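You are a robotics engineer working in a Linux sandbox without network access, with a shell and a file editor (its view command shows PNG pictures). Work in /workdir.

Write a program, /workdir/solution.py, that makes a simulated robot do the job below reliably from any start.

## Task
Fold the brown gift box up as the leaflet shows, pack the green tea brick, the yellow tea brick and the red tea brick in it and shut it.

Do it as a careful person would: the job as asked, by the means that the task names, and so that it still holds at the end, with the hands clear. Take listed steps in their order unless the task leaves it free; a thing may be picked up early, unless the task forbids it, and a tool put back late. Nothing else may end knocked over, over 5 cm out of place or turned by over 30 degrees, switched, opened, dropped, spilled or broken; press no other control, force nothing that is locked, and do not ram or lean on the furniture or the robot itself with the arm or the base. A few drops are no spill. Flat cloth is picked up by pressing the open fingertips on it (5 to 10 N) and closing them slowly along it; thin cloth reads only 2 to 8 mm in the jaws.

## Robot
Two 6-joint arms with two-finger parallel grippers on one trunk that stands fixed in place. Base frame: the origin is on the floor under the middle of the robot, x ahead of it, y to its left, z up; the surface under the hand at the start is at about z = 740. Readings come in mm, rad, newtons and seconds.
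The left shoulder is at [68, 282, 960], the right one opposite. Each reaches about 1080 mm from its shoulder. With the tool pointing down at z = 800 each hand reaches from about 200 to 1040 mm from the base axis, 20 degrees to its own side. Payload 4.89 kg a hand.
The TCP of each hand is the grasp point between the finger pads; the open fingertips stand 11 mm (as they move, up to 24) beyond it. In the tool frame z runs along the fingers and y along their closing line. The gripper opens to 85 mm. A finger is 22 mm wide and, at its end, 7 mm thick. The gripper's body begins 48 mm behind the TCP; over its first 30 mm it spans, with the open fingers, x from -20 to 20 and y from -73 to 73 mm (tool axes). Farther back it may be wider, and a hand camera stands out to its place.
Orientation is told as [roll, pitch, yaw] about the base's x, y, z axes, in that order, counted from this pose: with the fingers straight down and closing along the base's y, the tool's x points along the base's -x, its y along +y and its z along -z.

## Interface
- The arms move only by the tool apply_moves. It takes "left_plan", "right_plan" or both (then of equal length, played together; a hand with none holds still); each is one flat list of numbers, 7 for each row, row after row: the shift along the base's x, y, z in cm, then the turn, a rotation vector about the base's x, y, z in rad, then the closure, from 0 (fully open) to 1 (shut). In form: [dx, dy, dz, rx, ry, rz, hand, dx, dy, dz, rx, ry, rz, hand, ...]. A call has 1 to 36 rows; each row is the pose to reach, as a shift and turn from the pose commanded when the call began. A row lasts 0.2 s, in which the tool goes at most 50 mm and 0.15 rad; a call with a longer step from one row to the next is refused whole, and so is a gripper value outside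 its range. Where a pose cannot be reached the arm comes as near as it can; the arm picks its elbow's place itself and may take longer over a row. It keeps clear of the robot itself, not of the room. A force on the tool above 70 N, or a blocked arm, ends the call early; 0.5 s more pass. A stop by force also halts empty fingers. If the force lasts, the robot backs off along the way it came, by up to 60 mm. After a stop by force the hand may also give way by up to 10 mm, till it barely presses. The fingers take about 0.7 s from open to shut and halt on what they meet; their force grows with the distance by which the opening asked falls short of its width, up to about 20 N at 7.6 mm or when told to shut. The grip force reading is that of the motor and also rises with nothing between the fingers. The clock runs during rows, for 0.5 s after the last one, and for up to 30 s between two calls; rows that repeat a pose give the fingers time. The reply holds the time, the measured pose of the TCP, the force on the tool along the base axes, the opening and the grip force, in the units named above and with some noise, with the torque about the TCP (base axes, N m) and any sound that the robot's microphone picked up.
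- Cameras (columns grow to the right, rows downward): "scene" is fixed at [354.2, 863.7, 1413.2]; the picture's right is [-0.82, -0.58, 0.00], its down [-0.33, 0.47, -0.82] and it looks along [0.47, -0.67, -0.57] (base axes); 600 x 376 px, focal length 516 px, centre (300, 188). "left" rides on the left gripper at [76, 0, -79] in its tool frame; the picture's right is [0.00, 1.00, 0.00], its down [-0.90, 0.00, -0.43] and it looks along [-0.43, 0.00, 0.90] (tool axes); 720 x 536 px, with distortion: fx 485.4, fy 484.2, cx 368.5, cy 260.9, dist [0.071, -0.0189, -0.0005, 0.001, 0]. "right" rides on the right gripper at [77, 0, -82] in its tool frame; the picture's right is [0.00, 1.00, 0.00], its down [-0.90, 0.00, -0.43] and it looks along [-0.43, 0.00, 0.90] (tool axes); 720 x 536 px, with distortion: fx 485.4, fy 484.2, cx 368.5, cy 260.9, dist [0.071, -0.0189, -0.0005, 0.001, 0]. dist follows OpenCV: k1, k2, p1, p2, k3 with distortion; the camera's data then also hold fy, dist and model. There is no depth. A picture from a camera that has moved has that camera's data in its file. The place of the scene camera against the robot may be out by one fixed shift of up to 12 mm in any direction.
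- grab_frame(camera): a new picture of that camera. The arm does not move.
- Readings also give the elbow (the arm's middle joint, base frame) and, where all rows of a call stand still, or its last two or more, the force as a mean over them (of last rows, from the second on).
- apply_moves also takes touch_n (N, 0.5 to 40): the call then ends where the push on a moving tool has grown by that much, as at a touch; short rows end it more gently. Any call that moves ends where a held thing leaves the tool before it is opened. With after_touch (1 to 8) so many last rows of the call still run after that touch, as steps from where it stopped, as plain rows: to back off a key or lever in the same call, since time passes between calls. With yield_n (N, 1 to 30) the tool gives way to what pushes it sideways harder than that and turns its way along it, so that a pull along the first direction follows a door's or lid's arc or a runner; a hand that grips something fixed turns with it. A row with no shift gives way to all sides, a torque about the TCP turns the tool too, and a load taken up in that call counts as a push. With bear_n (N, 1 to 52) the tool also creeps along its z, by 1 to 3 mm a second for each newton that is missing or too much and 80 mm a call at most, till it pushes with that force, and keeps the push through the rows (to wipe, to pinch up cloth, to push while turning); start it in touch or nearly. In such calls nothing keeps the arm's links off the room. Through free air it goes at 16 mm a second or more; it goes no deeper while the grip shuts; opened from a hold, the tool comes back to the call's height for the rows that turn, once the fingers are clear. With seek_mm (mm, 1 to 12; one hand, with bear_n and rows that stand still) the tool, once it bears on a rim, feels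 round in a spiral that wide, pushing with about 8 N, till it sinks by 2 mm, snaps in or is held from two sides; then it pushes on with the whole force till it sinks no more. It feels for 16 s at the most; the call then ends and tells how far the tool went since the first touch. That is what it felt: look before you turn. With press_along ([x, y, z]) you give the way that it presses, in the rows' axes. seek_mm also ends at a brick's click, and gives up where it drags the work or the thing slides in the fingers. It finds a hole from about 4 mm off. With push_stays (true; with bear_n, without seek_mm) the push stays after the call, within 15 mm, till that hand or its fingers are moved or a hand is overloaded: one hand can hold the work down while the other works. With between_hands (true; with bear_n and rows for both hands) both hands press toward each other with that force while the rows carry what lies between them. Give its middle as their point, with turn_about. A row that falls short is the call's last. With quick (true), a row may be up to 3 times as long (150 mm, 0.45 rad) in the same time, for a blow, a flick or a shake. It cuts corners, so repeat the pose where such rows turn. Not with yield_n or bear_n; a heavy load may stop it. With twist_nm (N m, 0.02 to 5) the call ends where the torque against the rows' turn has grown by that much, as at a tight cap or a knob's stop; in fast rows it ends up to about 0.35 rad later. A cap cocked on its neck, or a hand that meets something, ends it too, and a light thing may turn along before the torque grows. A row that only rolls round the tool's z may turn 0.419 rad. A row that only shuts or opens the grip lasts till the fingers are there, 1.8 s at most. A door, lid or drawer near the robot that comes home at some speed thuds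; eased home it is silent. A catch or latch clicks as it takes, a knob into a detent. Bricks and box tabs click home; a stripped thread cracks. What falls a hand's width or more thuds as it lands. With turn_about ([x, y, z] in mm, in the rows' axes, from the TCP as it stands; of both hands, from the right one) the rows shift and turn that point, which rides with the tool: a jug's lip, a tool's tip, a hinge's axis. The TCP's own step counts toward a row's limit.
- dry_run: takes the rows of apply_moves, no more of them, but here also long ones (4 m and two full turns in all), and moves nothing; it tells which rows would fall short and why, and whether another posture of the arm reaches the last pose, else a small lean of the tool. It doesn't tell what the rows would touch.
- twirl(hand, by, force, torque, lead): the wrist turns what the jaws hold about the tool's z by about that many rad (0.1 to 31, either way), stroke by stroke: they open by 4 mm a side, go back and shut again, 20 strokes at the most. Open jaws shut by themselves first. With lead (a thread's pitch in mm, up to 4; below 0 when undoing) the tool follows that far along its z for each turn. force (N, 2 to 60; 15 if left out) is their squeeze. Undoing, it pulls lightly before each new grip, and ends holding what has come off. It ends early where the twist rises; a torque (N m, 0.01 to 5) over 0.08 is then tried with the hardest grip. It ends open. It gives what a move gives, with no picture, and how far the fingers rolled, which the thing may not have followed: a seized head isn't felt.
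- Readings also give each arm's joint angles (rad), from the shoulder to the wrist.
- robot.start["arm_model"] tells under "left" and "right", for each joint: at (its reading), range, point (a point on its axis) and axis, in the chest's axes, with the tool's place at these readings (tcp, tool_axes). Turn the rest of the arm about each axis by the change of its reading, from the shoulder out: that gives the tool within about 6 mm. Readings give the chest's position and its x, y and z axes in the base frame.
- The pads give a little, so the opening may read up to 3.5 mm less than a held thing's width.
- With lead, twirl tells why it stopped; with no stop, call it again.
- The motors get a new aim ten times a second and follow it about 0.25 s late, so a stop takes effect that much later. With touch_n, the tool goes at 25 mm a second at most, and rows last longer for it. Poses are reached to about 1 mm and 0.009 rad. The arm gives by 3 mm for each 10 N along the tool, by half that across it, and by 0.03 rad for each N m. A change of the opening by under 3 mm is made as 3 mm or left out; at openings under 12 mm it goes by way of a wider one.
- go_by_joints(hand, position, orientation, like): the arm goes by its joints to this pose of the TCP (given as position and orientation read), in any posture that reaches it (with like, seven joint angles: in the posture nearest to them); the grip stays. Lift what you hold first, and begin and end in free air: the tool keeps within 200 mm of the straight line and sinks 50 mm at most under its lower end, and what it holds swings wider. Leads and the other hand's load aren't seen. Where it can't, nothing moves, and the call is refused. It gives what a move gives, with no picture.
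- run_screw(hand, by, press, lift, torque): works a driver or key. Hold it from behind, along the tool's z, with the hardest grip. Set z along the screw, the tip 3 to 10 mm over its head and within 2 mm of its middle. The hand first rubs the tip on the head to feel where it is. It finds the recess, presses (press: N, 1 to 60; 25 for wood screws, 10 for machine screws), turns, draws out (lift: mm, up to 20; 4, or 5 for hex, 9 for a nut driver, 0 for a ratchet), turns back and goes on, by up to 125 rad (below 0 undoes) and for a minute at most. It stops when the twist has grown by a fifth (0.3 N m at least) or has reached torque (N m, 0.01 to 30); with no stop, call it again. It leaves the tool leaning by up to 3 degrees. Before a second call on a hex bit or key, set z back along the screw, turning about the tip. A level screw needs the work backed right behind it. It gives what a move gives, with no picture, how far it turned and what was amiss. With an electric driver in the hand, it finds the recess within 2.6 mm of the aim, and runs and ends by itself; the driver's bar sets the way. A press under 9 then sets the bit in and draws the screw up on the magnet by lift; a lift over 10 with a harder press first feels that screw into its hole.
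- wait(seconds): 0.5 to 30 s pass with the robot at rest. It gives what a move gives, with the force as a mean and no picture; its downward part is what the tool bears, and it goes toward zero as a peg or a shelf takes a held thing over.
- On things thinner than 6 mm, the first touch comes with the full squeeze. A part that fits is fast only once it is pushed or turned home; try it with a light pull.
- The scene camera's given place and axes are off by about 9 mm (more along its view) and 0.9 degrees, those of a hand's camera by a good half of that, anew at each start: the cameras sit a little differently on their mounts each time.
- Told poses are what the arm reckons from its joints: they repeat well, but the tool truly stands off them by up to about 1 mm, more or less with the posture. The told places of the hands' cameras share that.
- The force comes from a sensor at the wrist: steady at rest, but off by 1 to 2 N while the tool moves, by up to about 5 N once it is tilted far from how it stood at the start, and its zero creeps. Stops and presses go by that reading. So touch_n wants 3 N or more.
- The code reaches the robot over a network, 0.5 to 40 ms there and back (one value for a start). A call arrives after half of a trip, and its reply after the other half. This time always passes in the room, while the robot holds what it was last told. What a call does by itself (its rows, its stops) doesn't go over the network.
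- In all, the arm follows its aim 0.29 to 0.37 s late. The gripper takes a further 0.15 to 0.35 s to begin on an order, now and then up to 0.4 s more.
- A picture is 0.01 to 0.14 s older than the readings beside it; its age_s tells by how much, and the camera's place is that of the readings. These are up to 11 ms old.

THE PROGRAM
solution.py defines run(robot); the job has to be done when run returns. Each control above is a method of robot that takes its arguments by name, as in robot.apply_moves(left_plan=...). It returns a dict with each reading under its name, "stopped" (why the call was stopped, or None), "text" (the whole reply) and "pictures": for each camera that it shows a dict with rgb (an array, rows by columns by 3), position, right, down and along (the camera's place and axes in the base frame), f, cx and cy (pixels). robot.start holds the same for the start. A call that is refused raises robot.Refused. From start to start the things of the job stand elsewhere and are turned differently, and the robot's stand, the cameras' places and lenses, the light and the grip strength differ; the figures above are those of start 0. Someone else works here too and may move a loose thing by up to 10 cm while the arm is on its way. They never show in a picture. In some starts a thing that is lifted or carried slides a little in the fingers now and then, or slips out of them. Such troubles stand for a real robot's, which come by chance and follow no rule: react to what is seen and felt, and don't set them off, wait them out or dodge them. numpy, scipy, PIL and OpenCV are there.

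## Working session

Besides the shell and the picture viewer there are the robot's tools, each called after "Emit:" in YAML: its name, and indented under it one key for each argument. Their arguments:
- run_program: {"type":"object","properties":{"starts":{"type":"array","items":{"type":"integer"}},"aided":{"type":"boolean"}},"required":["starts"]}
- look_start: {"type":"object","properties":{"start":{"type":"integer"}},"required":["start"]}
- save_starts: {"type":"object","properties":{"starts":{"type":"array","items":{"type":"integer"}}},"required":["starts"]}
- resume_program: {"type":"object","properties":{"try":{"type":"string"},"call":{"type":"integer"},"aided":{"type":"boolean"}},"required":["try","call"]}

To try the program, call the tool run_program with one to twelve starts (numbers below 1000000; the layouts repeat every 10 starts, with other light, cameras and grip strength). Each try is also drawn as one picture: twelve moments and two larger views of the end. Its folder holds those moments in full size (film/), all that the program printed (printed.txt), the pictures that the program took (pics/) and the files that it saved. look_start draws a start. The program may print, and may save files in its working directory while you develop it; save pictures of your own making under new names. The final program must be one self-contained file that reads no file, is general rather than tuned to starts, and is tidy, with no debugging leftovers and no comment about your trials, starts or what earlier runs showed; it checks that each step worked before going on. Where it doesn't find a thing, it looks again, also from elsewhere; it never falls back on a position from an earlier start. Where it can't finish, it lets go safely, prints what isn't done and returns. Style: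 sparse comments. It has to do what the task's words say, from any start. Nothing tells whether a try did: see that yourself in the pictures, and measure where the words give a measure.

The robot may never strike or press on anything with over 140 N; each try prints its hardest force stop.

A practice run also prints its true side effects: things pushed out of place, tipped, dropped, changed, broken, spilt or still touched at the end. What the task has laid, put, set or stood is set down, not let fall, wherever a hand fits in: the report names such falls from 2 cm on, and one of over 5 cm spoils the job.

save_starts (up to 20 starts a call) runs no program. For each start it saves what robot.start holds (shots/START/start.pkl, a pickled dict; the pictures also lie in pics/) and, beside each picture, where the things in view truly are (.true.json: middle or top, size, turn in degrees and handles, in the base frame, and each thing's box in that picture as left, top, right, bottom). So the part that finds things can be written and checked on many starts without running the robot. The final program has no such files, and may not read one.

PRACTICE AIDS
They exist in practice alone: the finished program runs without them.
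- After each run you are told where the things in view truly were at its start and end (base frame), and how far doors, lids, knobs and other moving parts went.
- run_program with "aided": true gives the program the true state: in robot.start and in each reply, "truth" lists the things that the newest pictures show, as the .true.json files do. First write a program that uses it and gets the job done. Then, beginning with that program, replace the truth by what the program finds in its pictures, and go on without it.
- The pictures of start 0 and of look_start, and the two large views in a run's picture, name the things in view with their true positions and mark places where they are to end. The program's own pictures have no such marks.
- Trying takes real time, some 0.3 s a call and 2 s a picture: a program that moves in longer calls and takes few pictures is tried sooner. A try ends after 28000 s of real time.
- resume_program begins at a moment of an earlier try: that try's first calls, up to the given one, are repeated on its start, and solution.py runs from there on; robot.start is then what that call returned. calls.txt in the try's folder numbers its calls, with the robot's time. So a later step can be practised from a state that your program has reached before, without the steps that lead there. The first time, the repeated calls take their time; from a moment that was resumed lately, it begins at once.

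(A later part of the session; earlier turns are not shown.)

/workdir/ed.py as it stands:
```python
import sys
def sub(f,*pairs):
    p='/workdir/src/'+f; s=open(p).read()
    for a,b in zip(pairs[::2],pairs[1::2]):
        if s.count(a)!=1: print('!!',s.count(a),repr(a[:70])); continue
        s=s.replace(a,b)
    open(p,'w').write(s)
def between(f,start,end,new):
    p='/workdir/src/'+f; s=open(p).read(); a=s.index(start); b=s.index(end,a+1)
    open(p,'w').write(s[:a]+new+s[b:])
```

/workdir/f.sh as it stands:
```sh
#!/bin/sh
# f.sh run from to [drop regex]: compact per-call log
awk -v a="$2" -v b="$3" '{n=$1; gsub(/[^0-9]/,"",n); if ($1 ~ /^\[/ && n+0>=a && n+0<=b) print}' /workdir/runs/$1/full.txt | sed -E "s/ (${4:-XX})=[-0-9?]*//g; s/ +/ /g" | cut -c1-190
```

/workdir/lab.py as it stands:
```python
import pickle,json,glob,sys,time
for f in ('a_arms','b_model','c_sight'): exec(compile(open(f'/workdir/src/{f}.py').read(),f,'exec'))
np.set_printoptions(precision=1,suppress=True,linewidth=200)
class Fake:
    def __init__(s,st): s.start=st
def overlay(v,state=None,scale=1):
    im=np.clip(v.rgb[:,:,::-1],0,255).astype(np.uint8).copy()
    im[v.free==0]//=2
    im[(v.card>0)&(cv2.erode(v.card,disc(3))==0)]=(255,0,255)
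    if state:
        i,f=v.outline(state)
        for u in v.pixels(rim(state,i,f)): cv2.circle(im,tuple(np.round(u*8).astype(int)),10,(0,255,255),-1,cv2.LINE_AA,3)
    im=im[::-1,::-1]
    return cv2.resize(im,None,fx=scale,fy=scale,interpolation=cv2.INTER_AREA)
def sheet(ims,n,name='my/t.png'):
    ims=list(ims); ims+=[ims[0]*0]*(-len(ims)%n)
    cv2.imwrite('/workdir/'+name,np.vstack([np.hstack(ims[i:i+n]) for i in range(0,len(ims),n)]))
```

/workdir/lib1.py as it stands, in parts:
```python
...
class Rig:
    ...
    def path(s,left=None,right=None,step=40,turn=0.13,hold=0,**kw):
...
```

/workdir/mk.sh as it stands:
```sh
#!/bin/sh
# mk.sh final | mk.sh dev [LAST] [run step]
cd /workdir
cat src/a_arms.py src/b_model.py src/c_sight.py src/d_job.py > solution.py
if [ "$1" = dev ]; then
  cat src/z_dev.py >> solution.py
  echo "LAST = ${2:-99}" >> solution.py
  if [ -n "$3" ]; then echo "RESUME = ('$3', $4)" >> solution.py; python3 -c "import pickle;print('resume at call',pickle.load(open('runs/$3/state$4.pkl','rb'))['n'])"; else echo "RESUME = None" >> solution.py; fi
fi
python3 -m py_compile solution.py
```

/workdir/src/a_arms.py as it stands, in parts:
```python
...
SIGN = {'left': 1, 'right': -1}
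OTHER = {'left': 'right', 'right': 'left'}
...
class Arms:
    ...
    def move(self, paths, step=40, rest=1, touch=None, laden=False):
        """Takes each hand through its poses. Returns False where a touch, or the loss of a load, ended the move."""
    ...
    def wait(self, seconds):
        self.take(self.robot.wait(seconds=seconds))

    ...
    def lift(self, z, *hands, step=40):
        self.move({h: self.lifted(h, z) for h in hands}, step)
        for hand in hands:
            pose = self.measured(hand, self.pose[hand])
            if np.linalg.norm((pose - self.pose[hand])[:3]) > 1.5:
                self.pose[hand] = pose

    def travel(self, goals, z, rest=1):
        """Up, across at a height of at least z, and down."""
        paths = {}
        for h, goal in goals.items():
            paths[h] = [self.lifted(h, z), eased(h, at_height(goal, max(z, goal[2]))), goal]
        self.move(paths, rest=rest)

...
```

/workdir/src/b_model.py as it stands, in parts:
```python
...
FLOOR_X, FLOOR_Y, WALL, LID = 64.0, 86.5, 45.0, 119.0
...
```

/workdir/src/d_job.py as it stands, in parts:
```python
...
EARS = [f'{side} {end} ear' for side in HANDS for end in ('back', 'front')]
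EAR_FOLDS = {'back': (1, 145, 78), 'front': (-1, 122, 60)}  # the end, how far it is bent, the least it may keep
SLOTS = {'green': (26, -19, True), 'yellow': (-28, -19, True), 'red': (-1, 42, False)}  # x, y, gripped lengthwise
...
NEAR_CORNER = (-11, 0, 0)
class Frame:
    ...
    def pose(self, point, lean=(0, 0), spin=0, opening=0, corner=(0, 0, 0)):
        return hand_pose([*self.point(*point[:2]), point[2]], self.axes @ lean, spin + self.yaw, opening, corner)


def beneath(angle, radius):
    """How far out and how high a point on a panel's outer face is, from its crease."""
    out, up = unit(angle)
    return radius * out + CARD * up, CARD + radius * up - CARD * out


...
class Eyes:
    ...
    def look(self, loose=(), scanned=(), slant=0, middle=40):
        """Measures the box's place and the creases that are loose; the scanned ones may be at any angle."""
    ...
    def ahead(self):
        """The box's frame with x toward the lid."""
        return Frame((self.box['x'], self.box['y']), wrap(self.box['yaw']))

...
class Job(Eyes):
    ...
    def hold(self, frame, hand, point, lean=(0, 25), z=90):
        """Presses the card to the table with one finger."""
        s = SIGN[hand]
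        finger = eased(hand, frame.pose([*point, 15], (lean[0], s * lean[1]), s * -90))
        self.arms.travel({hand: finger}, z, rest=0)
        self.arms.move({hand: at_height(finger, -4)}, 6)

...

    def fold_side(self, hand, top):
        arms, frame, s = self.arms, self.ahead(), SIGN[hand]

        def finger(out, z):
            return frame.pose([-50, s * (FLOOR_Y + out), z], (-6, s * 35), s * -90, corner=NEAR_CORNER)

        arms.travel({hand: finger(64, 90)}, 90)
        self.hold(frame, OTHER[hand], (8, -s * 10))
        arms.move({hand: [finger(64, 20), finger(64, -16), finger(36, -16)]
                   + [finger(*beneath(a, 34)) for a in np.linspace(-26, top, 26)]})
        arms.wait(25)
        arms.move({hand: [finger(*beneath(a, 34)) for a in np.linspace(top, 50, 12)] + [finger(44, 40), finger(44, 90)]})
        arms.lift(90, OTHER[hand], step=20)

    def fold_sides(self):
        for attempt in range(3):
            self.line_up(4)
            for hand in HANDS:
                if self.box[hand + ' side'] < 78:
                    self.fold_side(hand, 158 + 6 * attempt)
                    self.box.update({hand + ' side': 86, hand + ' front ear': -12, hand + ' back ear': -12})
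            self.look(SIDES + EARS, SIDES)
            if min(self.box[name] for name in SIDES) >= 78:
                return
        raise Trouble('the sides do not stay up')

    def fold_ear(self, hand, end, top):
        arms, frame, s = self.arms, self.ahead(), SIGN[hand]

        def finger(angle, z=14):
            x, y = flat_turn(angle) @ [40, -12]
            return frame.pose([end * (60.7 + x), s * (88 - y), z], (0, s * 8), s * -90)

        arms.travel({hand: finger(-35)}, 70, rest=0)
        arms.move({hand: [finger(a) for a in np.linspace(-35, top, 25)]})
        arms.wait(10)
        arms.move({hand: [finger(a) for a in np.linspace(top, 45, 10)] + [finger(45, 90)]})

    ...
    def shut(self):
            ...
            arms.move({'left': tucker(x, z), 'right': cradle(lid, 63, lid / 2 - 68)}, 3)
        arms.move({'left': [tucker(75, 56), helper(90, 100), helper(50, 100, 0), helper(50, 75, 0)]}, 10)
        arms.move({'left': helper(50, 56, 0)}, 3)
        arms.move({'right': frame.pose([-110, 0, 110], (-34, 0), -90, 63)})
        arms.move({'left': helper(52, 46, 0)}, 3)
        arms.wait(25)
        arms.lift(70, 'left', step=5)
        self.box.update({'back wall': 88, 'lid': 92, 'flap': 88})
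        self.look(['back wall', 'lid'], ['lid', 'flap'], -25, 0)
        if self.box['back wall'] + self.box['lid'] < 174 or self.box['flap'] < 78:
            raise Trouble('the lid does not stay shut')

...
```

```bash
cd /workdir; for D in runs/037_*; do echo "## $D"; grep -E "STOP|TEXT|FAILED|END|q0\.[0-8]" $D/log.txt | cut -c1-150; done
```

```text
## runs/037_start10
  [125] STOP stopped in row 23 (right hand): the held thing left the tool; the commanded pose is now the measured one
  [138] TEXT ['heard: click, click']
END 302 1103s BW=87 FW=90 IW=101 LBE=89? LFE=90 LW=88? LS=89? LID=93 FL=87 RBE=89 RFE=90 RW=89 RS=89 WT=78
## runs/037_start12
  [137] TEXT ['heard: click, click']
END 301 1049s BW=87 FW=90 IW=101 LBE=89? LFE=90 LW=90? LS=89? LID=92 FL=87 RBE=89 RFE=90 RW=89 RS=89 WT=78
## runs/037_start13
  [126] STOP stopped in row 4 (right hand): the held thing left the tool; the commanded pose is now the measured one
  [135] TEXT ['heard: click, click']
END 299 1114s BW=87 FW=90 IW=101 LBE=89? LFE=90 LW=89? LS=89? LID=93 FL=86 RBE=89 RFE=90 RW=91 RS=89 WT=78
## runs/037_start14
  [143] STOP stopped in row 4 (right hand): the held thing left the tool; the commanded pose is now the measured one
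  [150] TEXT ['heard: click, click']
  [286] STOP stopped in row 9 (left hand): the force on the tool changed by as much as was asked; the commanded pose now li
END 315 1118s BW=87 FW=90 IW=101 LBE=89? LFE=90 LW=90? LS=89? LID=93 FL=87 RBE=89 RFE=90 RW=91 RS=89 WT=78
## runs/037_start15
  [150] TEXT ['heard: click, click']
FAILED 314 Trouble('the lid does not stay shut') shut:1164 < run:1282
## runs/037_start17
  [132] TEXT ['heard: click, click']
END 296 1120s BW=87 FW=89 IW=99 LBE=89? LFE=90 LW=90? LS=89? LID=92 FL=87 RBE=89 RFE=90 RW=89 RS=89 WT=80
## runs/037_start18
  [146] TEXT ['heard: click, click']
END 310 1097s BW=87 FW=89 IW=94 LBE=89? LFE=90 LW=90? LS=90? LID=93 FL=87 RBE=89 RFE=90 RW=90 RS=90 WT=85
## runs/037_start19
  [129] STOP stopped in row 23 (right hand): the held thing left the tool; the commanded pose is now the measured one
  [139] TEXT ['heard: click, click']
  [251] STOP stopped in row 9 (right hand): the force on the tool changed by as much as was asked; the commanded pose now l
END 303 1029s BW=87 FW=90 IW=100 LBE=89? LFE=90 LW=90? LS=89? LID=92 FL=87 RBE=89 RFE=90 RW=91 RS=89 WT=78
```

View /workdir/runs/037_start15/film.png

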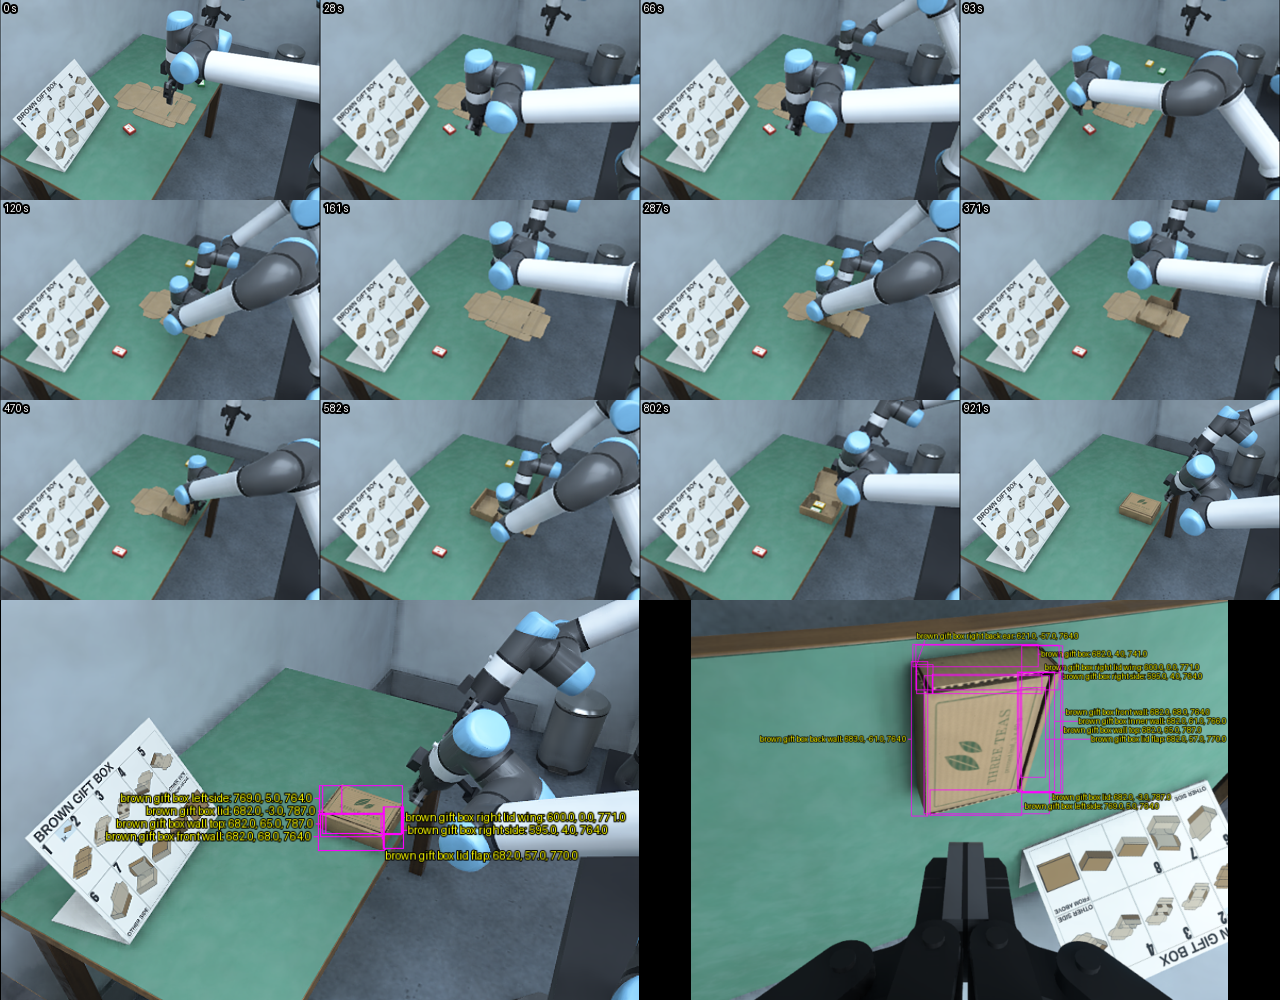

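```bash
cd /workdir; for D in runs/037_*; do grep " fit " $D/full.txt | tail -1 | cut -c1-90; done; sh f.sh 037_start14 283 288 '[LR][BF]E|[LR][SW]|FW|IW|WT'; sh f.sh 037_start19 248 253 '[LR][BF]E|[LR][SW]|FW|IW|WT'; cat t3.py
```

```text
  [302] fit q1.00 [681.4   4.9 -90.1] err[ 1.4 -1.1 -0.1] BW=88 LID=91 | BW=87 FW=90 IW=10
  [301] fit q0.99 [681.9   4.3 -89.9] err[-0.1 -0.7  0.1] BW=85 LID=93 | BW=87 FW=90 IW=10
  [299] fit q1.00 [729.6   3.4 -90.6] err[ 0.6 -0.6  0.4] BW=87 LID=91 | BW=87 FW=90 IW=10
  [315] fit q1.00 [729.2   3.9 -89.9] err[ 0.2 -0.1  0.1] BW=86 LID=92 | BW=87 FW=90 IW=10
  [314] fit q0.98 [683.3   2.  -89.5] err[ 1.3 -2.   0.5] BW=90 LID=88 | BW=87 FW=90 IW=10
  [296] fit q0.99 [681.3   4.5 -90.1] err[ 0.3 -0.5 -0.1] BW=88 LID=93 | BW=87 FW=89 IW=99
  [310] fit q1.00 [679.6   3.7 -90.2] err[-0.4  0.7 -0.2] BW=86 LID=92 | BW=87 FW=89 IW=94
  [303] fit q0.99 [682.2   2.6 -89.6] err[ 0.2 -1.4  0.4] BW=88 LID=93 | BW=87 FW=90 IW=10
 [283] bricks z83 red[684.3 -1.8 0. 80.4] err[-1.7 0.2 0. -0.6] 
[284] l:[ 0 40 74] F[-0.3 -0.9 -0.7] w40.0 box[ 0 -1] -0 BW=45 FL=59?
[285] l:[-1 40 42] F[-0. -1. -0.8] w40.0 box[ 0 -1] -0 BW=45 FL=59?
 [286] STOP stopped in row 9 (left hand): the force on the tool changed by as much as was asked; the commanded pose now li
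[286] l:[-1 40 14] F[-0. -1. 0.8] w40.0 box[ 0 -1] -0 BW=45 FL=59?
[287] l:[-1 40 13] F[-0.3 -1. -0.6] w45.6 box[ 0 -1] -0 BW=45 FL=59?
[288] l:[-1 40 70] F[-0.5 -1.3 -0.7] w46.0 box[ 0 -1] -0 BW=45 FL=59?
 [248] bricks z83 yellow[702.4 -28.1 0.8 82.6] err[ 1.4 -0.1 -0.2 -0.4] 
[249] r:[-28 -18 74] F[-0.8 -0.1 -0.3] w55.9 box[0 1] -0 BW=46 FL=60?
[250] r:[-28 -18 42] F[-0.3 0. 0. ] w55.9 box[0 1] -0 BW=46 FL=60?
 [251] STOP stopped in row 9 (right hand): the force on the tool changed by as much as was asked; the commanded pose now l
[251] r:[-28 -19 12] F[-0.3 -0.1 0.8] w55.9 box[0 1] -0 BW=46 FL=60?
[252] r:[-28 -18 11] F[-0.1 -0.3 0.2] w62.2 box[0 1] -0 BW=46 FL=60?
[253] r:[-28 -18 71] F[-0.3 -0.3 0. ] w62.2 box[0 1] -0 BW=46 FL=60?
from lab import *
def load(run,n):
    pic,h,pose,truth,mount,gain,box=pickle.load(open(f'runs/{run}/v{n:03d}.pkl','rb'))
    c=Camera(); c.mount=mount; c.gain=gain
    return View(pic,c,pose),box,truth
if __name__=='__main__':
    run=sys.argv[1]; ims=[]
    for n in map(int,sys.argv[2:]):
        V=[load(run,k) for k in (n-1,n)]; box=V[1][1]; V=[v[0] for v in V]
        S,q=fit(V,box,[k for k in PANELS if box[k] and 'tab' not in k]); print(n,q,{k:round(float(x),1) for k,x in S.items() if x})
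        ims+=[overlay(v,S)[100:500,120:600] for v in V]
    sheet(ims,4)
```

```bash
cd /workdir; sh f.sh 037_start18 122 150 '[LR]BE|RFE|RS' | cut -d' ' -f1,5- | sed 's/.*\(r:.*\)/\1/' ; echo;  sh f.sh 037_start15 126 154 '[LR]BE|RFE|RS' | sed 's/.*\(r:.*\)/\1/'
```

```text
[122] 90] F[-1. 0. -0.5] box[2 0] 1 LFE=77 LS=83
r:[ 10 -114 282] F[-0.5 -1. -0.1] box[2 0] 1 LFE=77 LS=83
 [605.9 1. 0.4] err[-0.1 -0. -0.6] LS=84 LFE=74
 [606. 1. 0.4] err[ 0. -0. -0.6] LS=84 LFE=74
 [606. 1. 0.4] err[ 0. -0. -0.6] LS=84 LFE=74 | LFE=77 LS=83
[126] F[-0.2 0.5 -1.7] box[0 0] 1 LFE=77 LS=83
[127] F[-1.2 0.2 1.2] box[0 0] 1 LFE=77 LS=83
[128] F[-6.4 1.6 19.3] box[0 0] 1 LFE=77 LS=83
r:[-82 0 73] F[-2.7 1. -2.1] box[0 0] 1 FW=79 IW=6 LFE=87 LS=79 WT=7
r:[-75 0 85] F[-1.6 0.3 -1.6] box[1 0] -0 FW=82 IW=4 LFE=88 LS=79 WT=5
r:[-37 0 69] F[-2.6 0.5 2.5] box[1 0] -0 FW=93 IW=13 LFE=106 LS=79 WT=37
r:[-30 0 49] F[-1.7 -1.6 8.4] box[1 0] -0 FW=91 IW=19 LFE=107 LS=86 WT=72
r:[-37 0 30] F[ 5.8 -1.3 11.5] box[1 0] -0 FW=90 IW=46 LFE=90 LS=90 WT=99
r:[-38 0 29] F[ 4. -0.5 9. ] box[1 0] -0 FW=88 IW=50 LFE=90 LS=90 WT=98
r:[-140 0 90] F[-0. -0.1 -2.5] box[1 0] -0 FW=53 IW=28 LFE=85 LS=87 WT=58
r:[-78 0 42] F[-1. 0.4 -1.9] w70.4 box[1 0] -0 FW=53 IW=28 LFE=85 LS=87 WT=61
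r:[-51 0 7] F[ 0.6 -0.4 2.4] w27.9 box[1 0] -0 FW=88 IW=58 LFE=90 LS=90 WT=97
r:[-53 0 6] F[4.1 0.1 0.9] w24.9 box[1 0] -0 FW=89 IW=63 LFE=90 LS=90 WT=95
r:[-55 0 7] F[ 0.2 -0.5 1.1] w19.6 box[1 0] -0 FW=88 IW=84 LFE=90 LS=90 WT=81
r:[-59 0 7] F[-5.3 -2.1 0.9] w11.2 box[1 0] -0 FW=90 IW=108 LFE=90 LS=90 WT=70
r:[-60 0 7] F[ 0.8 -0.4 -1.5] w9.2 box[1 0] -0 FW=90 IW=109 LFE=90 LS=90 WT=71
[142] 87] F[-1.3 0.4 -0.4] box[1 0] -0 FW=90 IW=109 LFE=90 LS=90 WT=71
[143] F[-0.3 -0.4 -0.5] w9.2 box[75 -1] -0 FW=90 IW=109 LFE=90 LS=90 WT=71
[144] F[-2. 0.5 -0.4] box[ 1 -1] -0 FW=90 IW=109 LFE=90 LS=90 WT=71
[145] F[-7.1 0.6 21.9] box[ 1 -1] -0 FW=90 IW=108 LFE=90 LS=90 WT=72
 click, click']
r:[-60 0 9] F[-0.5 -0.8 -0.2] w13.2 box[0 0] -0 FW=91 IW=93 LFE=90 LS=90 WT=86
[147] F[-0.9 0. -1.7] box[0 0] -0 FW=89 IW=93 LFE=90 LS=90 WT=86
[148] F[-0.1 -0.5 0. ] w26.4 box[0 0] -0 FW=89 IW=93 LFE=90 LS=90 WT=86
[149] F[-0.6 -0.4 -0.5] w26.4 box[0 0] -0 FW=89 IW=93 LFE=90 LS=90 WT=86
r:[ 10 -114 282] F[-1.6 -0.9 0.3] box[0 0] -0 FW=89 IW=93 LFE=90 LS=90 WT=86

[126] l:[ 7 25 90] F[ 0. -0.5 0. ] box[1 1] 0 LFE=77 LS=83
r:[ 11 -114 282] F[-3. 0.3 -1.2] box[1 1] 0 LFE=77 LS=83
 [129] fit q0.99 [606.4 0.4 -0.1] err[ 1.4 -0.6 -0.1] LS=86 LFE=78
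 [129] fit q0.99 [606.6 0.4 -0. ] err[ 1.6 -0.6 -0. ] LS=86 LFE=77
 [129] fit q0.99 [606.6 0.4 -0. ] err[ 1.6 -0.6 -0. ] LS=86 LFE=77 | LFE=77 LS=83
r:[-199 0 84] F[0.3 1.4 2.6] box[-2 1] 0 LFE=77 LS=83
[131] l:[45 0 15] F[-0.3 -0.5 0.1] box[-2 1] 0 LFE=77 LS=83
[132] l:[45 0 4] F[-5.2 1.4 18.1] box[-2 1] 0 LFE=77 LS=83
r:[-82 -1 73] F[-1.6 0.7 1.5] box[-1 1] 0 FW=80 IW=5 LFE=87 LS=80 WT=6
r:[-75 0 86] F[-1.2 2. 3.2] box[-1 1] 0 FW=82 IW=4 LFE=88 LS=80 WT=5
r:[-37 0 69] F[-1.7 0.9 5.5] box[-1 1] 0 FW=93 IW=13 LFE=106 LS=79 WT=37
r:[-31 0 52] F[-4.3 -1.5 14.4] box[0 1] 0 FW=92 IW=39 LFE=106 LS=82 WT=48
r:[-39 0 28] F[ 3.8 -1. 6.1] box[0 1] 0 FW=88 IW=85 LFE=89 LS=87 WT=69
r:[-39 0 27] F[ 2.7 -0.5 4.5] box[-1 1] 0 FW=88 IW=85 LFE=89 LS=88 WT=71
r:[-140 0 90] F[0.2 0.9 1.6] box[-1 1] 0 FW=53 IW=49 LFE=85 LS=87 WT=40
r:[-78 0 42] F[-0.7 1. 2.9] w70.0 box[-1 1] 0 FW=53 IW=50 LFE=85 LS=87 WT=41
r:[-51 0 7] F[-0.7 -0.8 1.9] w28.4 box[0 1] 0 FW=88 IW=87 LFE=90 LS=87 WT=67
r:[-54 0 5] F[ 0.1 -0.9 -1.6] w22.0 box[0 1] 0 FW=88 IW=96 LFE=90 LS=88 WT=67
r:[-57 0 6] F[-5.1 -1.8 -0.6] w15.6 box[0 1] 0 FW=90 IW=105 LFE=90 LS=88 WT=67
r:[-59 0 6] F[-5.6 -1.6 -0.4] w9.2 box[1 1] 0 FW=90 IW=112 LFE=90 LS=88 WT=68
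r:[-59 0 7] F[ 2.7 -0.1 -0.7] w9.2 box[1 1] 0 1 BW=1 FW=90 IW=112 LFE=90 LS=88 WT=69
[146] l:[ 14 121 86] F[ 0.2 -0.4 0.8] box[0 1] 0 FW=90 IW=111 LFE=90 LS=88 WT=69
r:[14 0 8] F[-0.9 -1. -0.3] w9.2 box[74 1] 0 FW=90 IW=111 LFE=90 LS=88 WT=69
[148] l:[-60 55 59] F[-0.3 -0.2 1.2] box[0 1] 0 FW=90 IW=111 LFE=90 LS=88 WT=69
r:[-60 -1 6] F[ 1.6 -2.4 -8.7] w9.2 box[0 0] 0 FW=90 IW=111 LFE=90 LS=88 WT=69
 [150] TEXT ['heard: click, click']
r:[-61 0 8] F[-0.3 -0.5 -0.2] w12.8 box[0 0] 0 FW=91 IW=99 LFE=90 LS=89 WT=80
[151] l:[-60 121 87] F[-0.3 -0.3 0.2] box[0 1] 0 FW=89 IW=99 LFE=90 LS=89 WT=80
r:[-60 0 8] F[-0.3 -0.6 -0.4] w26.0 box[0 1] 0 FW=89 IW=99 LFE=90 LS=89 WT=80
r:[-60 0 90] F[-0.2 -0.3 -0.2] w26.0 box[0 1] 0 FW=89 IW=99 LFE=90 LS=89 WT=80
r:[ 11 -115 282] F[-2.7 0.4 -1.3] box[0 1] 0 FW=89 IW=99 LFE=90 LS=89 WT=80
```

```bash
cd /workdir; python3 - <<'E'
import sys; sys.path.insert(0,'.')
from ed import *
between('d_job.py','    def fold_side(self','    def fold_sides(','''    def fold_side(self, hand, top):
        arms, frame, s = self.arms, self.ahead(), SIGN[hand]

        def finger(out, z, lean=35):
            return frame.pose([-50, s * (FLOOR_Y + out), z], (-6, s * lean), s * -90, corner=NEAR_CORNER)

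        def bender(angle):
            return finger(*beneath(angle, 34), np.interp(angle, [90, 145], [35, 14]))

        arms.travel({hand: finger(64, 90)}, 90)
        self.hold(frame, OTHER[hand], (8, -s * 10))
        arms.move({hand: [finger(64, 20), finger(64, -16), finger(36, -16)]
                   + [bender(a) for a in np.linspace(-26, top, 26)]})
        arms.wait(20)
        arms.move({hand: [bender(a) for a in np.linspace(top, 50, 12)] + [finger(44, 40), finger(44, 90)]})
        arms.lift(90, OTHER[hand], step=20)

''')
sub('d_job.py',"self.fold_side(hand, 158 + 6 * attempt)","self.fold_side(hand, 158 + 5 * attempt)","hand + ' side': 86,","hand + ' side': 90,",
'''        self.look(['back wall', 'lid'], ['lid', 'flap'], -25, 0)
        if self.box['back wall'] + self.box['lid'] < 174 or self.box['flap'] < 78:''','''        self.look(['back wall', 'lid'], ['lid', 'back wall'], -25, 0)
        if self.box['back wall'] + self.box['lid'] < 174:''')
E
sh mk.sh dev 6 037_start15 3
```

```text
resume at call 85
```

Emit:
resume_program:
  try: "037_start15"
  call: 85
  aided: true

```text
start 15: the program ran to its end; ended at 447 s after 71 calls; force stops 0; side effects: none; picture: runs/038_start15/film.png
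truly, at the start (base frame, mm): brown gift box middle [783.0, 4.0, 741.0], turned -89.0 degrees; tea brick middle [670.0, -258.0, 749.0], turned 114.0 degrees; brown gift box inside top [785.0, 4.0, 743.0], turned -89.0 degrees; tea brick middle [838.0, -243.0, 749.0], turned 85.0 degrees; tea brick middle [839.0, 238.0, 749.0], turned -21.0 degrees; brown gift box right front ear middle [696.0, -107.0, 741.0], turned to -0.0 degrees (shut 90.0, open 0.0); brown gift box left front ear middle [692.0, 111.0, 741.0], turned to -0.0 degrees (shut 90.0, open 0.0); brown gift box right side middle [785.0, -105.0, 741.0], turned to 0.0 degrees (shut 90.0, open 0.0); brown gift box left side middle [781.0, 113.0, 741.0], turned to 0.0 degrees (shut 90.0, open 0.0); brown gift box right back ear middle [871.0, -103.0, 741.0], turned to 0.0 degrees (shut 90.0, open 0.0); brown gift box inner wall middle [645.0, 1.0, 741.0], turned to 0.0 degrees (shut 90.0, open 0.0); brown gift box wall top middle [670.0, 2.0, 741.0], turned to -0.0 degrees (shut 90.0, open 0.0); brown gift box front wall middle [696.0, 2.0, 741.0], turned to -0.0 degrees (shut 90.0, open 0.0)
truly, at the end (base frame, mm): brown gift box middle [681.0, 0.0, 742.0], turned -90.0 degrees; tea brick middle [708.0, -369.0, 749.0], turned 90.0 degrees; brown gift box inside top [683.0, 0.0, 743.0], turned -90.0 degrees; tea brick middle [807.0, -409.0, 749.0], turned 90.0 degrees; tea brick middle [806.0, 371.0, 749.0], turned 0.0 degrees; brown gift box right side middle [681.0, -86.0, 764.0], turned to 89.9 degrees (shut 90.0, open 0.0); brown gift box left side middle [681.0, 87.0, 764.0], turned to 89.9 degrees (shut 90.0, open 0.0); brown gift box right back ear middle [742.0, -61.0, 764.0], turned to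 88.4 degrees (shut 90.0, open 0.0); brown gift box left back ear middle [743.0, 61.0, 764.0], turned to 87.7 degrees (shut 90.0, open 0.0); brown gift box wall top middle [620.0, 0.0, 787.0], turned to 87.0 degrees (shut 90.0, open 0.0); brown gift box right front ear middle [620.0, -58.0, 764.0], turned to 89.6 degrees (shut 90.0, open 0.0); brown gift box left front ear middle [620.0, 58.0, 764.0], turned to 89.6 degrees (shut 90.0, open 0.0); brown gift box inner wall middle [624.0, 0.0, 765.0], turned to 92.1 degrees (shut 90.0, open 0.0); brown gift box front wall middle [617.0, 0.0, 764.0], turned to 89.4 degrees (shut 90.0, open 0.0); brown gift box back wall middle [768.0, 0.0, 742.0], turned to -0.0 degrees (shut 90.0, open 0.0); brown gift box right lid wing middle [851.0, -99.0, 742.0], turned to 0.1 degrees (shut 90.0, open 0.0)
truly, parts that move: brown gift box right front ear turns from 90 (shut) to 0 (open) degrees: -0 at the start, -43.5 to 131.8 on the way, 89.6 at the end; brown gift box left front ear turns from 90 (shut) to 0 (open) degrees: -0 at the start, -49.2 to 132.6 on the way, 89.6 at the end; brown gift box right side turns from 90 (shut) to 0 (open) degrees: 0 at the start, 0 to 150.1 on the way, 89.9 at the end; brown gift box left side turns from 90 (shut) to 0 (open) degrees: 0 at the start, 0 to 151.7 on the way, 89.9 at the end; brown gift box right back ear turns from 90 (shut) to 0 (open) degrees: 0 at the start, -43.4 to 149 on the way, 88.4 at the end; brown gift box inner wall turns from 90 (shut) to 0 (open) degrees: 0 at the start, 0 to 108 on the way, 92.1 at the end; brown gift box wall top turns from 90 (shut) to 0 (open) degrees: -0 at the start, -0 to 98.1 on the way, 87 at the end; brown gift box front wall turns from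 90 (shut) to 0 (open) degrees: -0 at the start, -0.1 to 91.7 on the way, 89.4 at the end
```

```bash
cd /workdir; D=$(ls runs | tail -1); sh f.sh $D 86 160 'XX' | sed 's/.*\(r:.*\)/\1/; s/box\[[^]]*\] -*[0-9]*//' | awk '{k=$0; sub(/.*\] /,"",k); if (k!=p) print; p=k}'
```

```text
[86] l:[-50 159 84] F[ 0.2 -0. 0. ]  
r:[ 9 -10 6] F[-5.8 -1.7 22.8]  LBE=-26 LFE=-26 LS=146
r:[ 10 -11 7] F[-3.4 -2.3 22.4]  LBE=-49 LFE=-49 LS=152
r:[ 10 -11 7] F[-3.8 -2.1 22.9]  LBE=-27 LFE=-26 LS=91
r:[-50 -69 20] F[-3.5 -8.4 13.5]  LBE=-27 LFE=-26 LS=91 RBE=-23 RFE=-23 RS=145
r:[-49 -67 17] F[-0.9 -2.2 8. ]  LBE=-27 LFE=-26 LS=91 RBE=-43 RFE=-44 RS=150
r:[ -50 -140 84] F[-2.1 1.3 -1.7]  LBE=-27 LFE=-26 LS=91 RBE=-23 RFE=-23 RS=90
 [102] fit q0.99 [602.9 0.1 0. ] err[ 0.9 -0.9 0. ] LS=94 RS=92 LBE=-27 LFE=-24 RBE=-24 RFE=-20
 [102] fit q0.99 [603. 0.1 0. ] err[ 1. -0.9 0. ] LS=95 RS=92 LBE=-27 LFE=-25 RBE=-24 RFE=-22
 [102] fit q0.99 [603. 0.1 0. ] err[ 1. -0.9 0. ] LS=95 RS=92 LBE=-27 LFE=-25 RBE=-24 RFE=-22 | LBE=-27 LFE=-26 LS=91 RBE=-23 RFE=-23 RS=90
[103] l:[ 60 180 120] F[ 0.1 -0.2 0.3]  LBE=-27 LFE=-26 LS=91 RBE=-23 RFE=-23? RS=90
r:[ 8 -25 15] F[-2.7 0.9 -1.1]  LBE=-27 LFE=-26 LS=91 RBE=-23 RFE=-23 RS=90
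r:[ 8 -26 7] F[-8. -0.8 26. ]  LBE=-27 LFE=-26? LS=91 RBE=-23 RFE=-23 RS=90
r:[ 8 -25 7] F[-6.8 -0.3 25.1]  LBE=148 LFE=-26 LS=83 RBE=-23 RFE=-23 RS=90
r:[ 9 -25 7] F[-4.8 0.4 24.4]  LBE=88 LFE=-26? LS=82 RBE=-23 RFE=-23 RS=90
r:[ 9 -25 7] F[-5.2 0.5 25.4]  LBE=88 LFE=-25 LS=81 RBE=-23 RFE=-23 RS=90
r:[ 9 -26 7] F[-4. 0.2 24.6]  LBE=88 LFE=133 LS=91 RBE=-23 RFE=-23 RS=90
r:[ 10 -25 7] F[-3.2 0.6 24.3]  LBE=88 LFE=132 LS=91 RBE=-23 RFE=-23 RS=90
r:[ 10 -25 7] F[-3.1 0.1 24.5]  LBE=88 LFE=78 LS=86 RBE=-23 RFE=-23 RS=90
r:[ 86 -121 14] F[-1.2 0.4 -0.6]  LBE=88 LFE=78 LS=86 RBE=-23 RFE=-23? RS=90
r:[ 35 -55 14] F[-0.2 0.1 -0.8]  LBE=88 LFE=78 LS=86 RBE=149 RFE=-23 RS=83
[120] l:[ 9 25 7] F[-2.8 0.1 25.2]  LBE=88 LFE=78 LS=86 RBE=149 RFE=-23 RS=82
r:[ 97 -68 90] F[-1. 0.5 -0.8]  LBE=88 LFE=78 LS=86 RBE=88 RFE=-23? RS=81
r:[ -87 -121 15] F[-1.8 0.8 0.1]  LBE=88 LFE=78 LS=86 RBE=88 RFE=-23 RS=81
r:[-50 -48 15] F[-2.4 1.1 -0.2]  LBE=88 LFE=78 LS=86 RBE=88 RFE=132 RS=91
[124] l:[10 25 6] F[-1. 0.1 25. ]  LBE=88 LFE=78 LS=86 RBE=88 RFE=131 RS=90
r:[-98 -68 91] F[-0.4 -0.4 -0.9]  LBE=88 LFE=78 LS=86 RBE=88 RFE=78 RS=85
[126] l:[ 8 25 90] F[ 0.3 0.1 -0.2]  LBE=88 LFE=78 LS=86 RBE=88 RFE=77 RS=85
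 [129] fit q0.99 [605.2 0.3 -0. ] err[ 1.2 -0.7 -0. ] LS=89 RS=87 LBE=90 LFE=78 RBE=93 RFE=74
 [129] fit q0.98 [605.3 0.3 0. ] err[ 1.3 -0.7 0. ] LS=89 RS=87 LBE=92 LFE=77 RBE=95 RFE=73
 [129] fit q0.98 [605.3 0.3 0. ] err[ 1.3 -0.7 0. ] LS=89 RS=87 LBE=92 LFE=77 RBE=95 RFE=73 | LBE=88 LFE=78 LS=86 RBE=88 RFE=77 RS=85
r:[-199 0 84] F[-0.1 1. 1.6]  LBE=88 LFE=78 LS=86 RBE=88 RFE=77 RS=85
r:[-81 0 74] F[-1.6 1. 1. ]  FW=81 IW=5 LBE=88 LFE=88 LS=82 RBE=88 RFE=88 RS=81 WT=6
r:[-75 0 86] F[-1.3 1.5 3.2]  FW=83 IW=4 LBE=88 LFE=88 LS=82 RBE=88 RFE=88 RS=81 WT=5
r:[-37 0 69] F[-1.3 0.6 5.3]  FW=92 IW=13 LBE=88 LFE=101 LS=82 RBE=88 RFE=100 RS=81 WT=40
r:[-30 0 48] F[-0.5 0.7 5.2]  FW=91 IW=22 LBE=88 LFE=97 LS=86 RBE=88 RFE=97 RS=86 WT=72
r:[-38 0 30] F[ 5. -0.4 10.1]  FW=88 IW=44 LBE=88 LFE=90 LS=90 RBE=88 RFE=90 RS=90 WT=98
r:[-39 0 30] F[ 3.2 -0.8 9.7]  FW=88 IW=47 LBE=88 LFE=90 LS=90 RBE=88 RFE=90 RS=90 WT=98
r:[-140 0 90] F[0.7 1.4 2.1]  FW=52 IW=25 LBE=88 LFE=87 LS=90 RBE=88 RFE=87 RS=90 WT=58
r:[-78 -1 42] F[-0.1 2.2 3.1] w70.0  FW=52 IW=26 LBE=88 LFE=87 LS=90 RBE=88 RFE=87 RS=90 WT=65
r:[-51 -1 8] F[ 1.7 -0.1 2.3] w27.9  FW=90 IW=56 LBE=88 LFE=90 LS=90 RBE=88 RFE=90 RS=90 WT=98
r:[-53 0 7] F[ 3.2 -0.4 1.1] w24.9  FW=89 IW=62 LBE=88 LFE=90 LS=90 RBE=88 RFE=90 RS=90 WT=96
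r:[-55 0 8] F[-0.8 -1. 2.7] w19.6  FW=89 IW=84 LBE=88 LFE=90 LS=90 RBE=88 RFE=90 RS=90 WT=82
r:[-60 0 8] F[-5.5 -2.2 3.9] w9.2  FW=90 IW=108 LBE=88 LFE=90 LS=90 RBE=88 RFE=90 RS=90 WT=72
[146] l:[ 15 121 86] F[-0.2 -0.3 0.6]  FW=90 IW=108 LBE=88 LFE=90 LS=90 RBE=88 RFE=90 RS=90 WT=72
r:[15 0 8] F[-0.8 -0.6 0.5] w9.2  FW=90 IW=108 LBE=88 LFE=90 LS=90 RBE=88 RFE=90 RS=90 WT=72
[148] l:[-60 55 58] F[ 0.1 -0.2 0.8]  FW=90 IW=108 LBE=88 LFE=90 LS=90 RBE=88 RFE=90 RS=90 WT=72
[149] l:[-59 55 55] F[-5.4 -0.2 23.6]  FW=90 IW=107 LBE=88 LFE=90 LS=90 RBE=88 RFE=90 RS=90 WT=73
 [150] TEXT ['heard: click, click']
r:[-61 -1 8] F[-0.3 -0.2 -0.8] w13.2  FW=91 IW=92 LBE=88 LFE=90 LS=90 RBE=88 RFE=90 RS=90 WT=87
[151] l:[-60 121 86] F[-0. -0.1 0.4]  FW=89 IW=92 LBE=88 LFE=90 LS=90 RBE=88 RFE=90 RS=90 WT=87
r:[-60 -1 8] F[-0.3 -0.5 -0.9] w26.0  FW=89 IW=92 LBE=88 LFE=90 LS=90 RBE=88 RFE=90 RS=90 WT=87
r:[ 11 -114 282] F[-2.3 0.5 -1.2]  FW=89 IW=92 LBE=88 LFE=90 LS=90 RBE=88 RFE=90 RS=90 WT=87
 [156] fit q0.95 [682.6 -0.4 -0. ] err[ 1.6 -0.4 -0. ] FW=87
 [156] fit q0.95 [682.7 -0.5 -0. ] err[ 1.7 -0.5 -0. ] FW=87 | FW=89 IW=92 LBE=88 LFE=90 LS=90 RBE=88 RFE=90 RS=90 WT=87
```

```bash
cd /workdir; python3 - <<'E'
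import sys; sys.path.insert(0,'.')
from ed import *
sub('d_job.py',"'front': (-1, 122, 60)","'front': (-1, 134, 62)","arms.travel({hand: finger(-35)}, 70, rest=0)","arms.travel({hand: finger(-48)}, 70, rest=0)","np.linspace(-35, top, 25)","np.linspace(-48, top, 26)",
"hand + ' front ear': -12, hand + ' back ear': -12","hand + ' front ear': -24, hand + ' back ear': -24")
E
sh mk.sh dev 6 038_start15 4
```

```text
resume at call 102
```

Emit:
resume_program:
  try: "038_start15"
  call: 102
  aided: true

```text
start 15: the program ran to its end; ended at 446 s after 54 calls; force stops 0; side effects: none; picture: runs/039_start15/film.png
truly, at the start (base frame, mm): brown gift box middle [783.0, 4.0, 741.0], turned -89.0 degrees; tea brick middle [670.0, -258.0, 749.0], turned 114.0 degrees; brown gift box inside top [785.0, 4.0, 743.0], turned -89.0 degrees; tea brick middle [838.0, -243.0, 749.0], turned 85.0 degrees; tea brick middle [839.0, 238.0, 749.0], turned -21.0 degrees; brown gift box right front ear middle [696.0, -107.0, 741.0], turned to -0.0 degrees (shut 90.0, open 0.0); brown gift box left front ear middle [692.0, 111.0, 741.0], turned to -0.0 degrees (shut 90.0, open 0.0); brown gift box right side middle [785.0, -105.0, 741.0], turned to 0.0 degrees (shut 90.0, open 0.0); brown gift box left side middle [781.0, 113.0, 741.0], turned to 0.0 degrees (shut 90.0, open 0.0); brown gift box right back ear middle [871.0, -103.0, 741.0], turned to 0.0 degrees (shut 90.0, open 0.0); brown gift box inner wall middle [645.0, 1.0, 741.0], turned to 0.0 degrees (shut 90.0, open 0.0); brown gift box wall top middle [670.0, 2.0, 741.0], turned to -0.0 degrees (shut 90.0, open 0.0); brown gift box front wall middle [696.0, 2.0, 741.0], turned to -0.0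 degrees (shut 90.0, open 0.0)
truly, at the end (base frame, mm): brown gift box middle [681.0, 0.0, 742.0], turned -90.0 degrees; tea brick middle [708.0, -369.0, 749.0], turned 90.0 degrees; brown gift box inside top [683.0, 0.0, 743.0], turned -90.0 degrees; tea brick middle [807.0, -409.0, 749.0], turned 90.0 degrees; tea brick middle [806.0, 371.0, 749.0], turned 0.0 degrees; brown gift box left side middle [681.0, 86.0, 764.0], turned to 90.2 degrees (shut 90.0, open 0.0); brown gift box right side middle [681.0, -87.0, 764.0], turned to 90.0 degrees (shut 90.0, open 0.0); brown gift box right back ear middle [742.0, -61.0, 764.0], turned to 88.2 degrees (shut 90.0, open 0.0); brown gift box left back ear middle [743.0, 61.0, 764.0], turned to 87.9 degrees (shut 90.0, open 0.0); brown gift box wall top middle [620.0, 0.0, 787.0], turned to 85.8 degrees (shut 90.0, open 0.0); brown gift box left front ear middle [620.0, 58.0, 764.0], turned to 89.6 degrees (shut 90.0, open 0.0); brown gift box right front ear middle [620.0, -58.0, 764.0], turned to 89.6 degrees (shut 90.0, open 0.0); brown gift box inner wall middle [624.0, 0.0, 765.0], turned to 93.3 degrees (shut 90.0, open 0.0); brown gift box front wall middle [617.0, 0.0, 764.0], turned to 89.4 degrees (shut 90.0, open 0.0); brown gift box back wall middle [768.0, 0.0, 742.0], turned to -0.0 degrees (shut 90.0, open 0.0); brown gift box right lid wing middle [851.0, -99.0, 742.0], turned to 0.0 degrees (shut 90.0, open 0.0)
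truly, parts that move: brown gift box right front ear turns from 90 (shut) to 0 (open) degrees: -0 at the start, -43.5 to 140.1 on the way, 89.6 at the end; brown gift box left front ear turns from 90 (shut) to 0 (open) degrees: -0 at the start, -49.2 to 141.6 on the way, 89.6 at the end; brown gift box right side turns from 90 (shut) to 0 (open) degrees: 0 at the start, 0 to 150.1 on the way, 90 at the end; brown gift box left side turns from 90 (shut) to 0 (open) degrees: 0 at the start, 0 to 151.7 on the way, 90.2 at the end; brown gift box right back ear turns from 90 (shut) to 0 (open) degrees: 0 at the start, -43.4 to 148.5 on the way, 88.2 at the end; brown gift box inner wall turns from 90 (shut) to 0 (open) degrees: 0 at the start, 0 to 108.9 on the way, 93.3 at the end; brown gift box wall top turns from 90 (shut) to 0 (open) degrees: -0 at the start, -0 to 98.2 on the way, 85.8 at the end; brown gift box front wall turns from 90 (shut) to 0 (open) degrees: -0 at the start, -0.1 to 91.3 on the way, 89.4 at the end
```

```bash
cd /workdir; D=$(ls runs | tail -1); sh f.sh $D 103 160 'XX' | sed 's/.*\(r:.*\)/\1/; s/box\[[^]]*\] -*[0-9]*//' | awk '{k=$0; sub(/.*\] /,"",k); if (k!=p) print; p=k}' | cut -c1-120
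```

```text
[103] l:[ 60 180 120] F[0.5 0.3 0.3]  LBE=-27 LFE=-26 LS=91 RBE=-23 RFE=-23? RS=90
r:[ 9 -25 15] F[-3. 1. -0.8]  LBE=-27 LFE=-26 LS=91 RBE=-23 RFE=-23 RS=90
r:[ 8 -25 7] F[-8.4 -0.6 26.8]  LBE=-27 LFE=-26? LS=91 RBE=-23 RFE=-23 RS=90
r:[ 9 -25 7] F[-7. -0.6 25.5]  LBE=148 LFE=-26 LS=83 RBE=-23 RFE=-23 RS=90
r:[ 9 -25 7] F[-5.2 0.1 25. ]  LBE=88 LFE=-26? LS=82 RBE=-23 RFE=-23 RS=90
r:[ 10 -25 7] F[-5. 0.5 25.4]  LBE=88 LFE=-26 LS=82 RBE=-23 RFE=-23 RS=90
r:[ 10 -25 7] F[-4.4 0.2 24.9]  LBE=88 LFE=142 LS=88 RBE=-23 RFE=-23 RS=90
r:[ 10 -25 7] F[-3.8 0.2 24.8]  LBE=88 LFE=141 LS=87 RBE=-23 RFE=-23 RS=90
r:[ 10 -25 7] F[-3.4 -0.1 25. ]  LBE=88 LFE=84 LS=84 RBE=-23 RFE=-23 RS=90
r:[ 78 -126 14] F[-1.7 0.3 -0.3]  LBE=88 LFE=84 LS=84 RBE=-23 RFE=-23? RS=90
r:[ 34 -56 15] F[-0.4 0.3 -0.7]  LBE=88 LFE=84 LS=84 RBE=148 RFE=-23 RS=83
[120] l:[ 9 25 7] F[-3.1 0.2 24.9]  LBE=88 LFE=84 LS=84 RBE=148 RFE=-23 RS=82
r:[ 97 -68 91] F[-0.9 0.1 0.3]  LBE=88 LFE=84 LS=84 RBE=88 RFE=-23? RS=82
r:[ -79 -126 14] F[-0.8 0.2 -0.2]  LBE=88 LFE=84 LS=84 RBE=88 RFE=-23 RS=82
r:[-42 -51 15] F[-1.9 0.1 -0.4]  LBE=88 LFE=84 LS=84 RBE=88 RFE=140 RS=87
[124] l:[10 24 7] F[-1.1 0. 24.4]  LBE=88 LFE=84 LS=84 RBE=88 RFE=139 RS=86
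r:[-98 -69 90] F[-0.4 -0.3 -0.8]  LBE=88 LFE=84 LS=84 RBE=88 RFE=83 RS=83
[126] l:[ 8 25 90] F[ 0.3 -0.1 -0.4]  LBE=88 LFE=84 LS=84 RBE=88 RFE=82 RS=83
 [129] fit q0.99 [605.2 -0.5 0. ] err[ 1.2 -0.5 0. ] LS=88 RS=85 LBE=89 LFE=84 RBE=93 RFE=78
 [129] fit q0.99 [605.2 -0.5 0. ] err[ 1.2 -0.5 0. ] LS=87 RS=85 LBE=90 LFE=84 RBE=94 RFE=78
 [129] fit q0.99 [605.2 -0.5 0. ] err[ 1.2 -0.5 0. ] LS=87 RS=85 LBE=90 LFE=84 RBE=94 RFE=78 | LBE=88 LFE=84 LS=84 RBE=8
r:[-199 -1 84] F[-0.2 0.9 1.9]  LBE=88 LFE=84 LS=84 RBE=88 RFE=82 RS=83
r:[-82 -1 73] F[-1.8 0.9 1.1]  FW=80 IW=6 LBE=88 LFE=88 LS=84 RBE=88 RFE=88 RS=83 WT=7
r:[-75 -1 85] F[-1.3 1.2 1.1]  FW=83 IW=4 LBE=88 LFE=88 LS=84 RBE=88 RFE=88 RS=83 WT=5
r:[-37 0 69] F[-0.9 1.4 6.2]  FW=91 IW=13 LBE=88 LFE=99 LS=84 RBE=88 RFE=98 RS=82 WT=40
r:[-30 0 48] F[-0.1 0.7 5.8]  FW=91 IW=12 LBE=88 LFE=98 LS=88 RBE=88 RFE=98 RS=88 WT=80
r:[-38 0 30] F[ 5. -0.6 10. ]  FW=89 IW=44 LBE=88 LFE=90 LS=90 RBE=88 RFE=90 RS=90 WT=98
r:[-38 0 30] F[ 3. -0.8 10.1]  FW=88 IW=46 LBE=88 LFE=90 LS=90 RBE=88 RFE=90 RS=90 WT=98
r:[-140 0 91] F[0.6 1.4 1.8]  FW=52 IW=25 LBE=88 LFE=88 LS=90 RBE=88 RFE=87 RS=90 WT=58
r:[-78 0 43] F[-0.2 1.6 2.7] w70.0  FW=52 IW=26 LBE=88 LFE=88 LS=90 RBE=88 RFE=87 RS=90 WT=64
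r:[-51 -1 7] F[1.8 0.4 2.3] w28.4  FW=89 IW=56 LBE=88 LFE=90 LS=90 RBE=88 RFE=90 RS=90 WT=98
r:[-53 -1 6] F[ 5.2 -1.1 0.4] w24.9  FW=89 IW=62 LBE=88 LFE=90 LS=90 RBE=88 RFE=90 RS=90 WT=96
r:[-55 0 7] F[-2.4 -1.8 1.6] w20.0  FW=89 IW=83 LBE=88 LFE=90 LS=90 RBE=88 RFE=90 RS=90 WT=82
r:[-60 0 7] F[-6.2 -1.9 0.5] w10.8  FW=90 IW=109 LBE=88 LFE=90 LS=90 RBE=88 RFE=90 RS=90 WT=70
r:[-60 0 7] F[ 1.1 0.5 -1.9] w9.2  FW=90 IW=109 LBE=88 LFE=90 LS=90 RBE=88 RFE=90 RS=90 WT=71
[146] l:[ 15 121 87] F[ 0.3 -0.9 -0.1]  FW=90 IW=109 LBE=88 LFE=90 LS=90 RBE=88 RFE=90 RS=90 WT=72
r:[16 0 8] F[-0.7 -0.7 -1.4] w9.2  FW=90 IW=109 LBE=88 LFE=90 LS=90 RBE=88 RFE=90 RS=90 WT=72
[148] l:[-60 55 58] F[-0.2 -0.4 0.3]  FW=90 IW=109 LBE=88 LFE=90 LS=90 RBE=88 RFE=90 RS=90 WT=72
r:[-60 0 7] F[ 2. -0.2 -4.7] w9.2  FW=90 IW=108 LBE=88 LFE=90 LS=90 RBE=88 RFE=90 RS=90 WT=72
 [150] TEXT ['heard: click, click']
r:[-60 0 8] F[-0.7 -1.2 -0.6] w12.8  FW=91 IW=93 LBE=88 LFE=90 LS=90 RBE=88 RFE=90 RS=90 WT=86
[151] l:[-60 121 86] F[-0.4 -0.4 0.3]  FW=89 IW=93 LBE=88 LFE=90 LS=90 RBE=88 RFE=90 RS=90 WT=86
r:[-60 0 9] F[-0.8 -1.2 -0.9] w26.0  FW=89 IW=93 LBE=88 LFE=90 LS=90 RBE=88 RFE=90 RS=90 WT=86
r:[ 11 -114 282] F[-2.2 0.5 -1.6]  FW=89 IW=93 LBE=88 LFE=90 LS=90 RBE=88 RFE=90 RS=90 WT=86
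 [156] fit q0.97 [682.6 -0.3 -0.1] err[ 1.6 -0.3 -0.1] FW=87
 [156] fit q0.97 [682.6 -0.3 -0.1] err[ 1.6 -0.3 -0.1] FW=87 | FW=89 IW=93 LBE=88 LFE=90 LS=90 RBE=88 RFE=90 RS=90 WT=86
```

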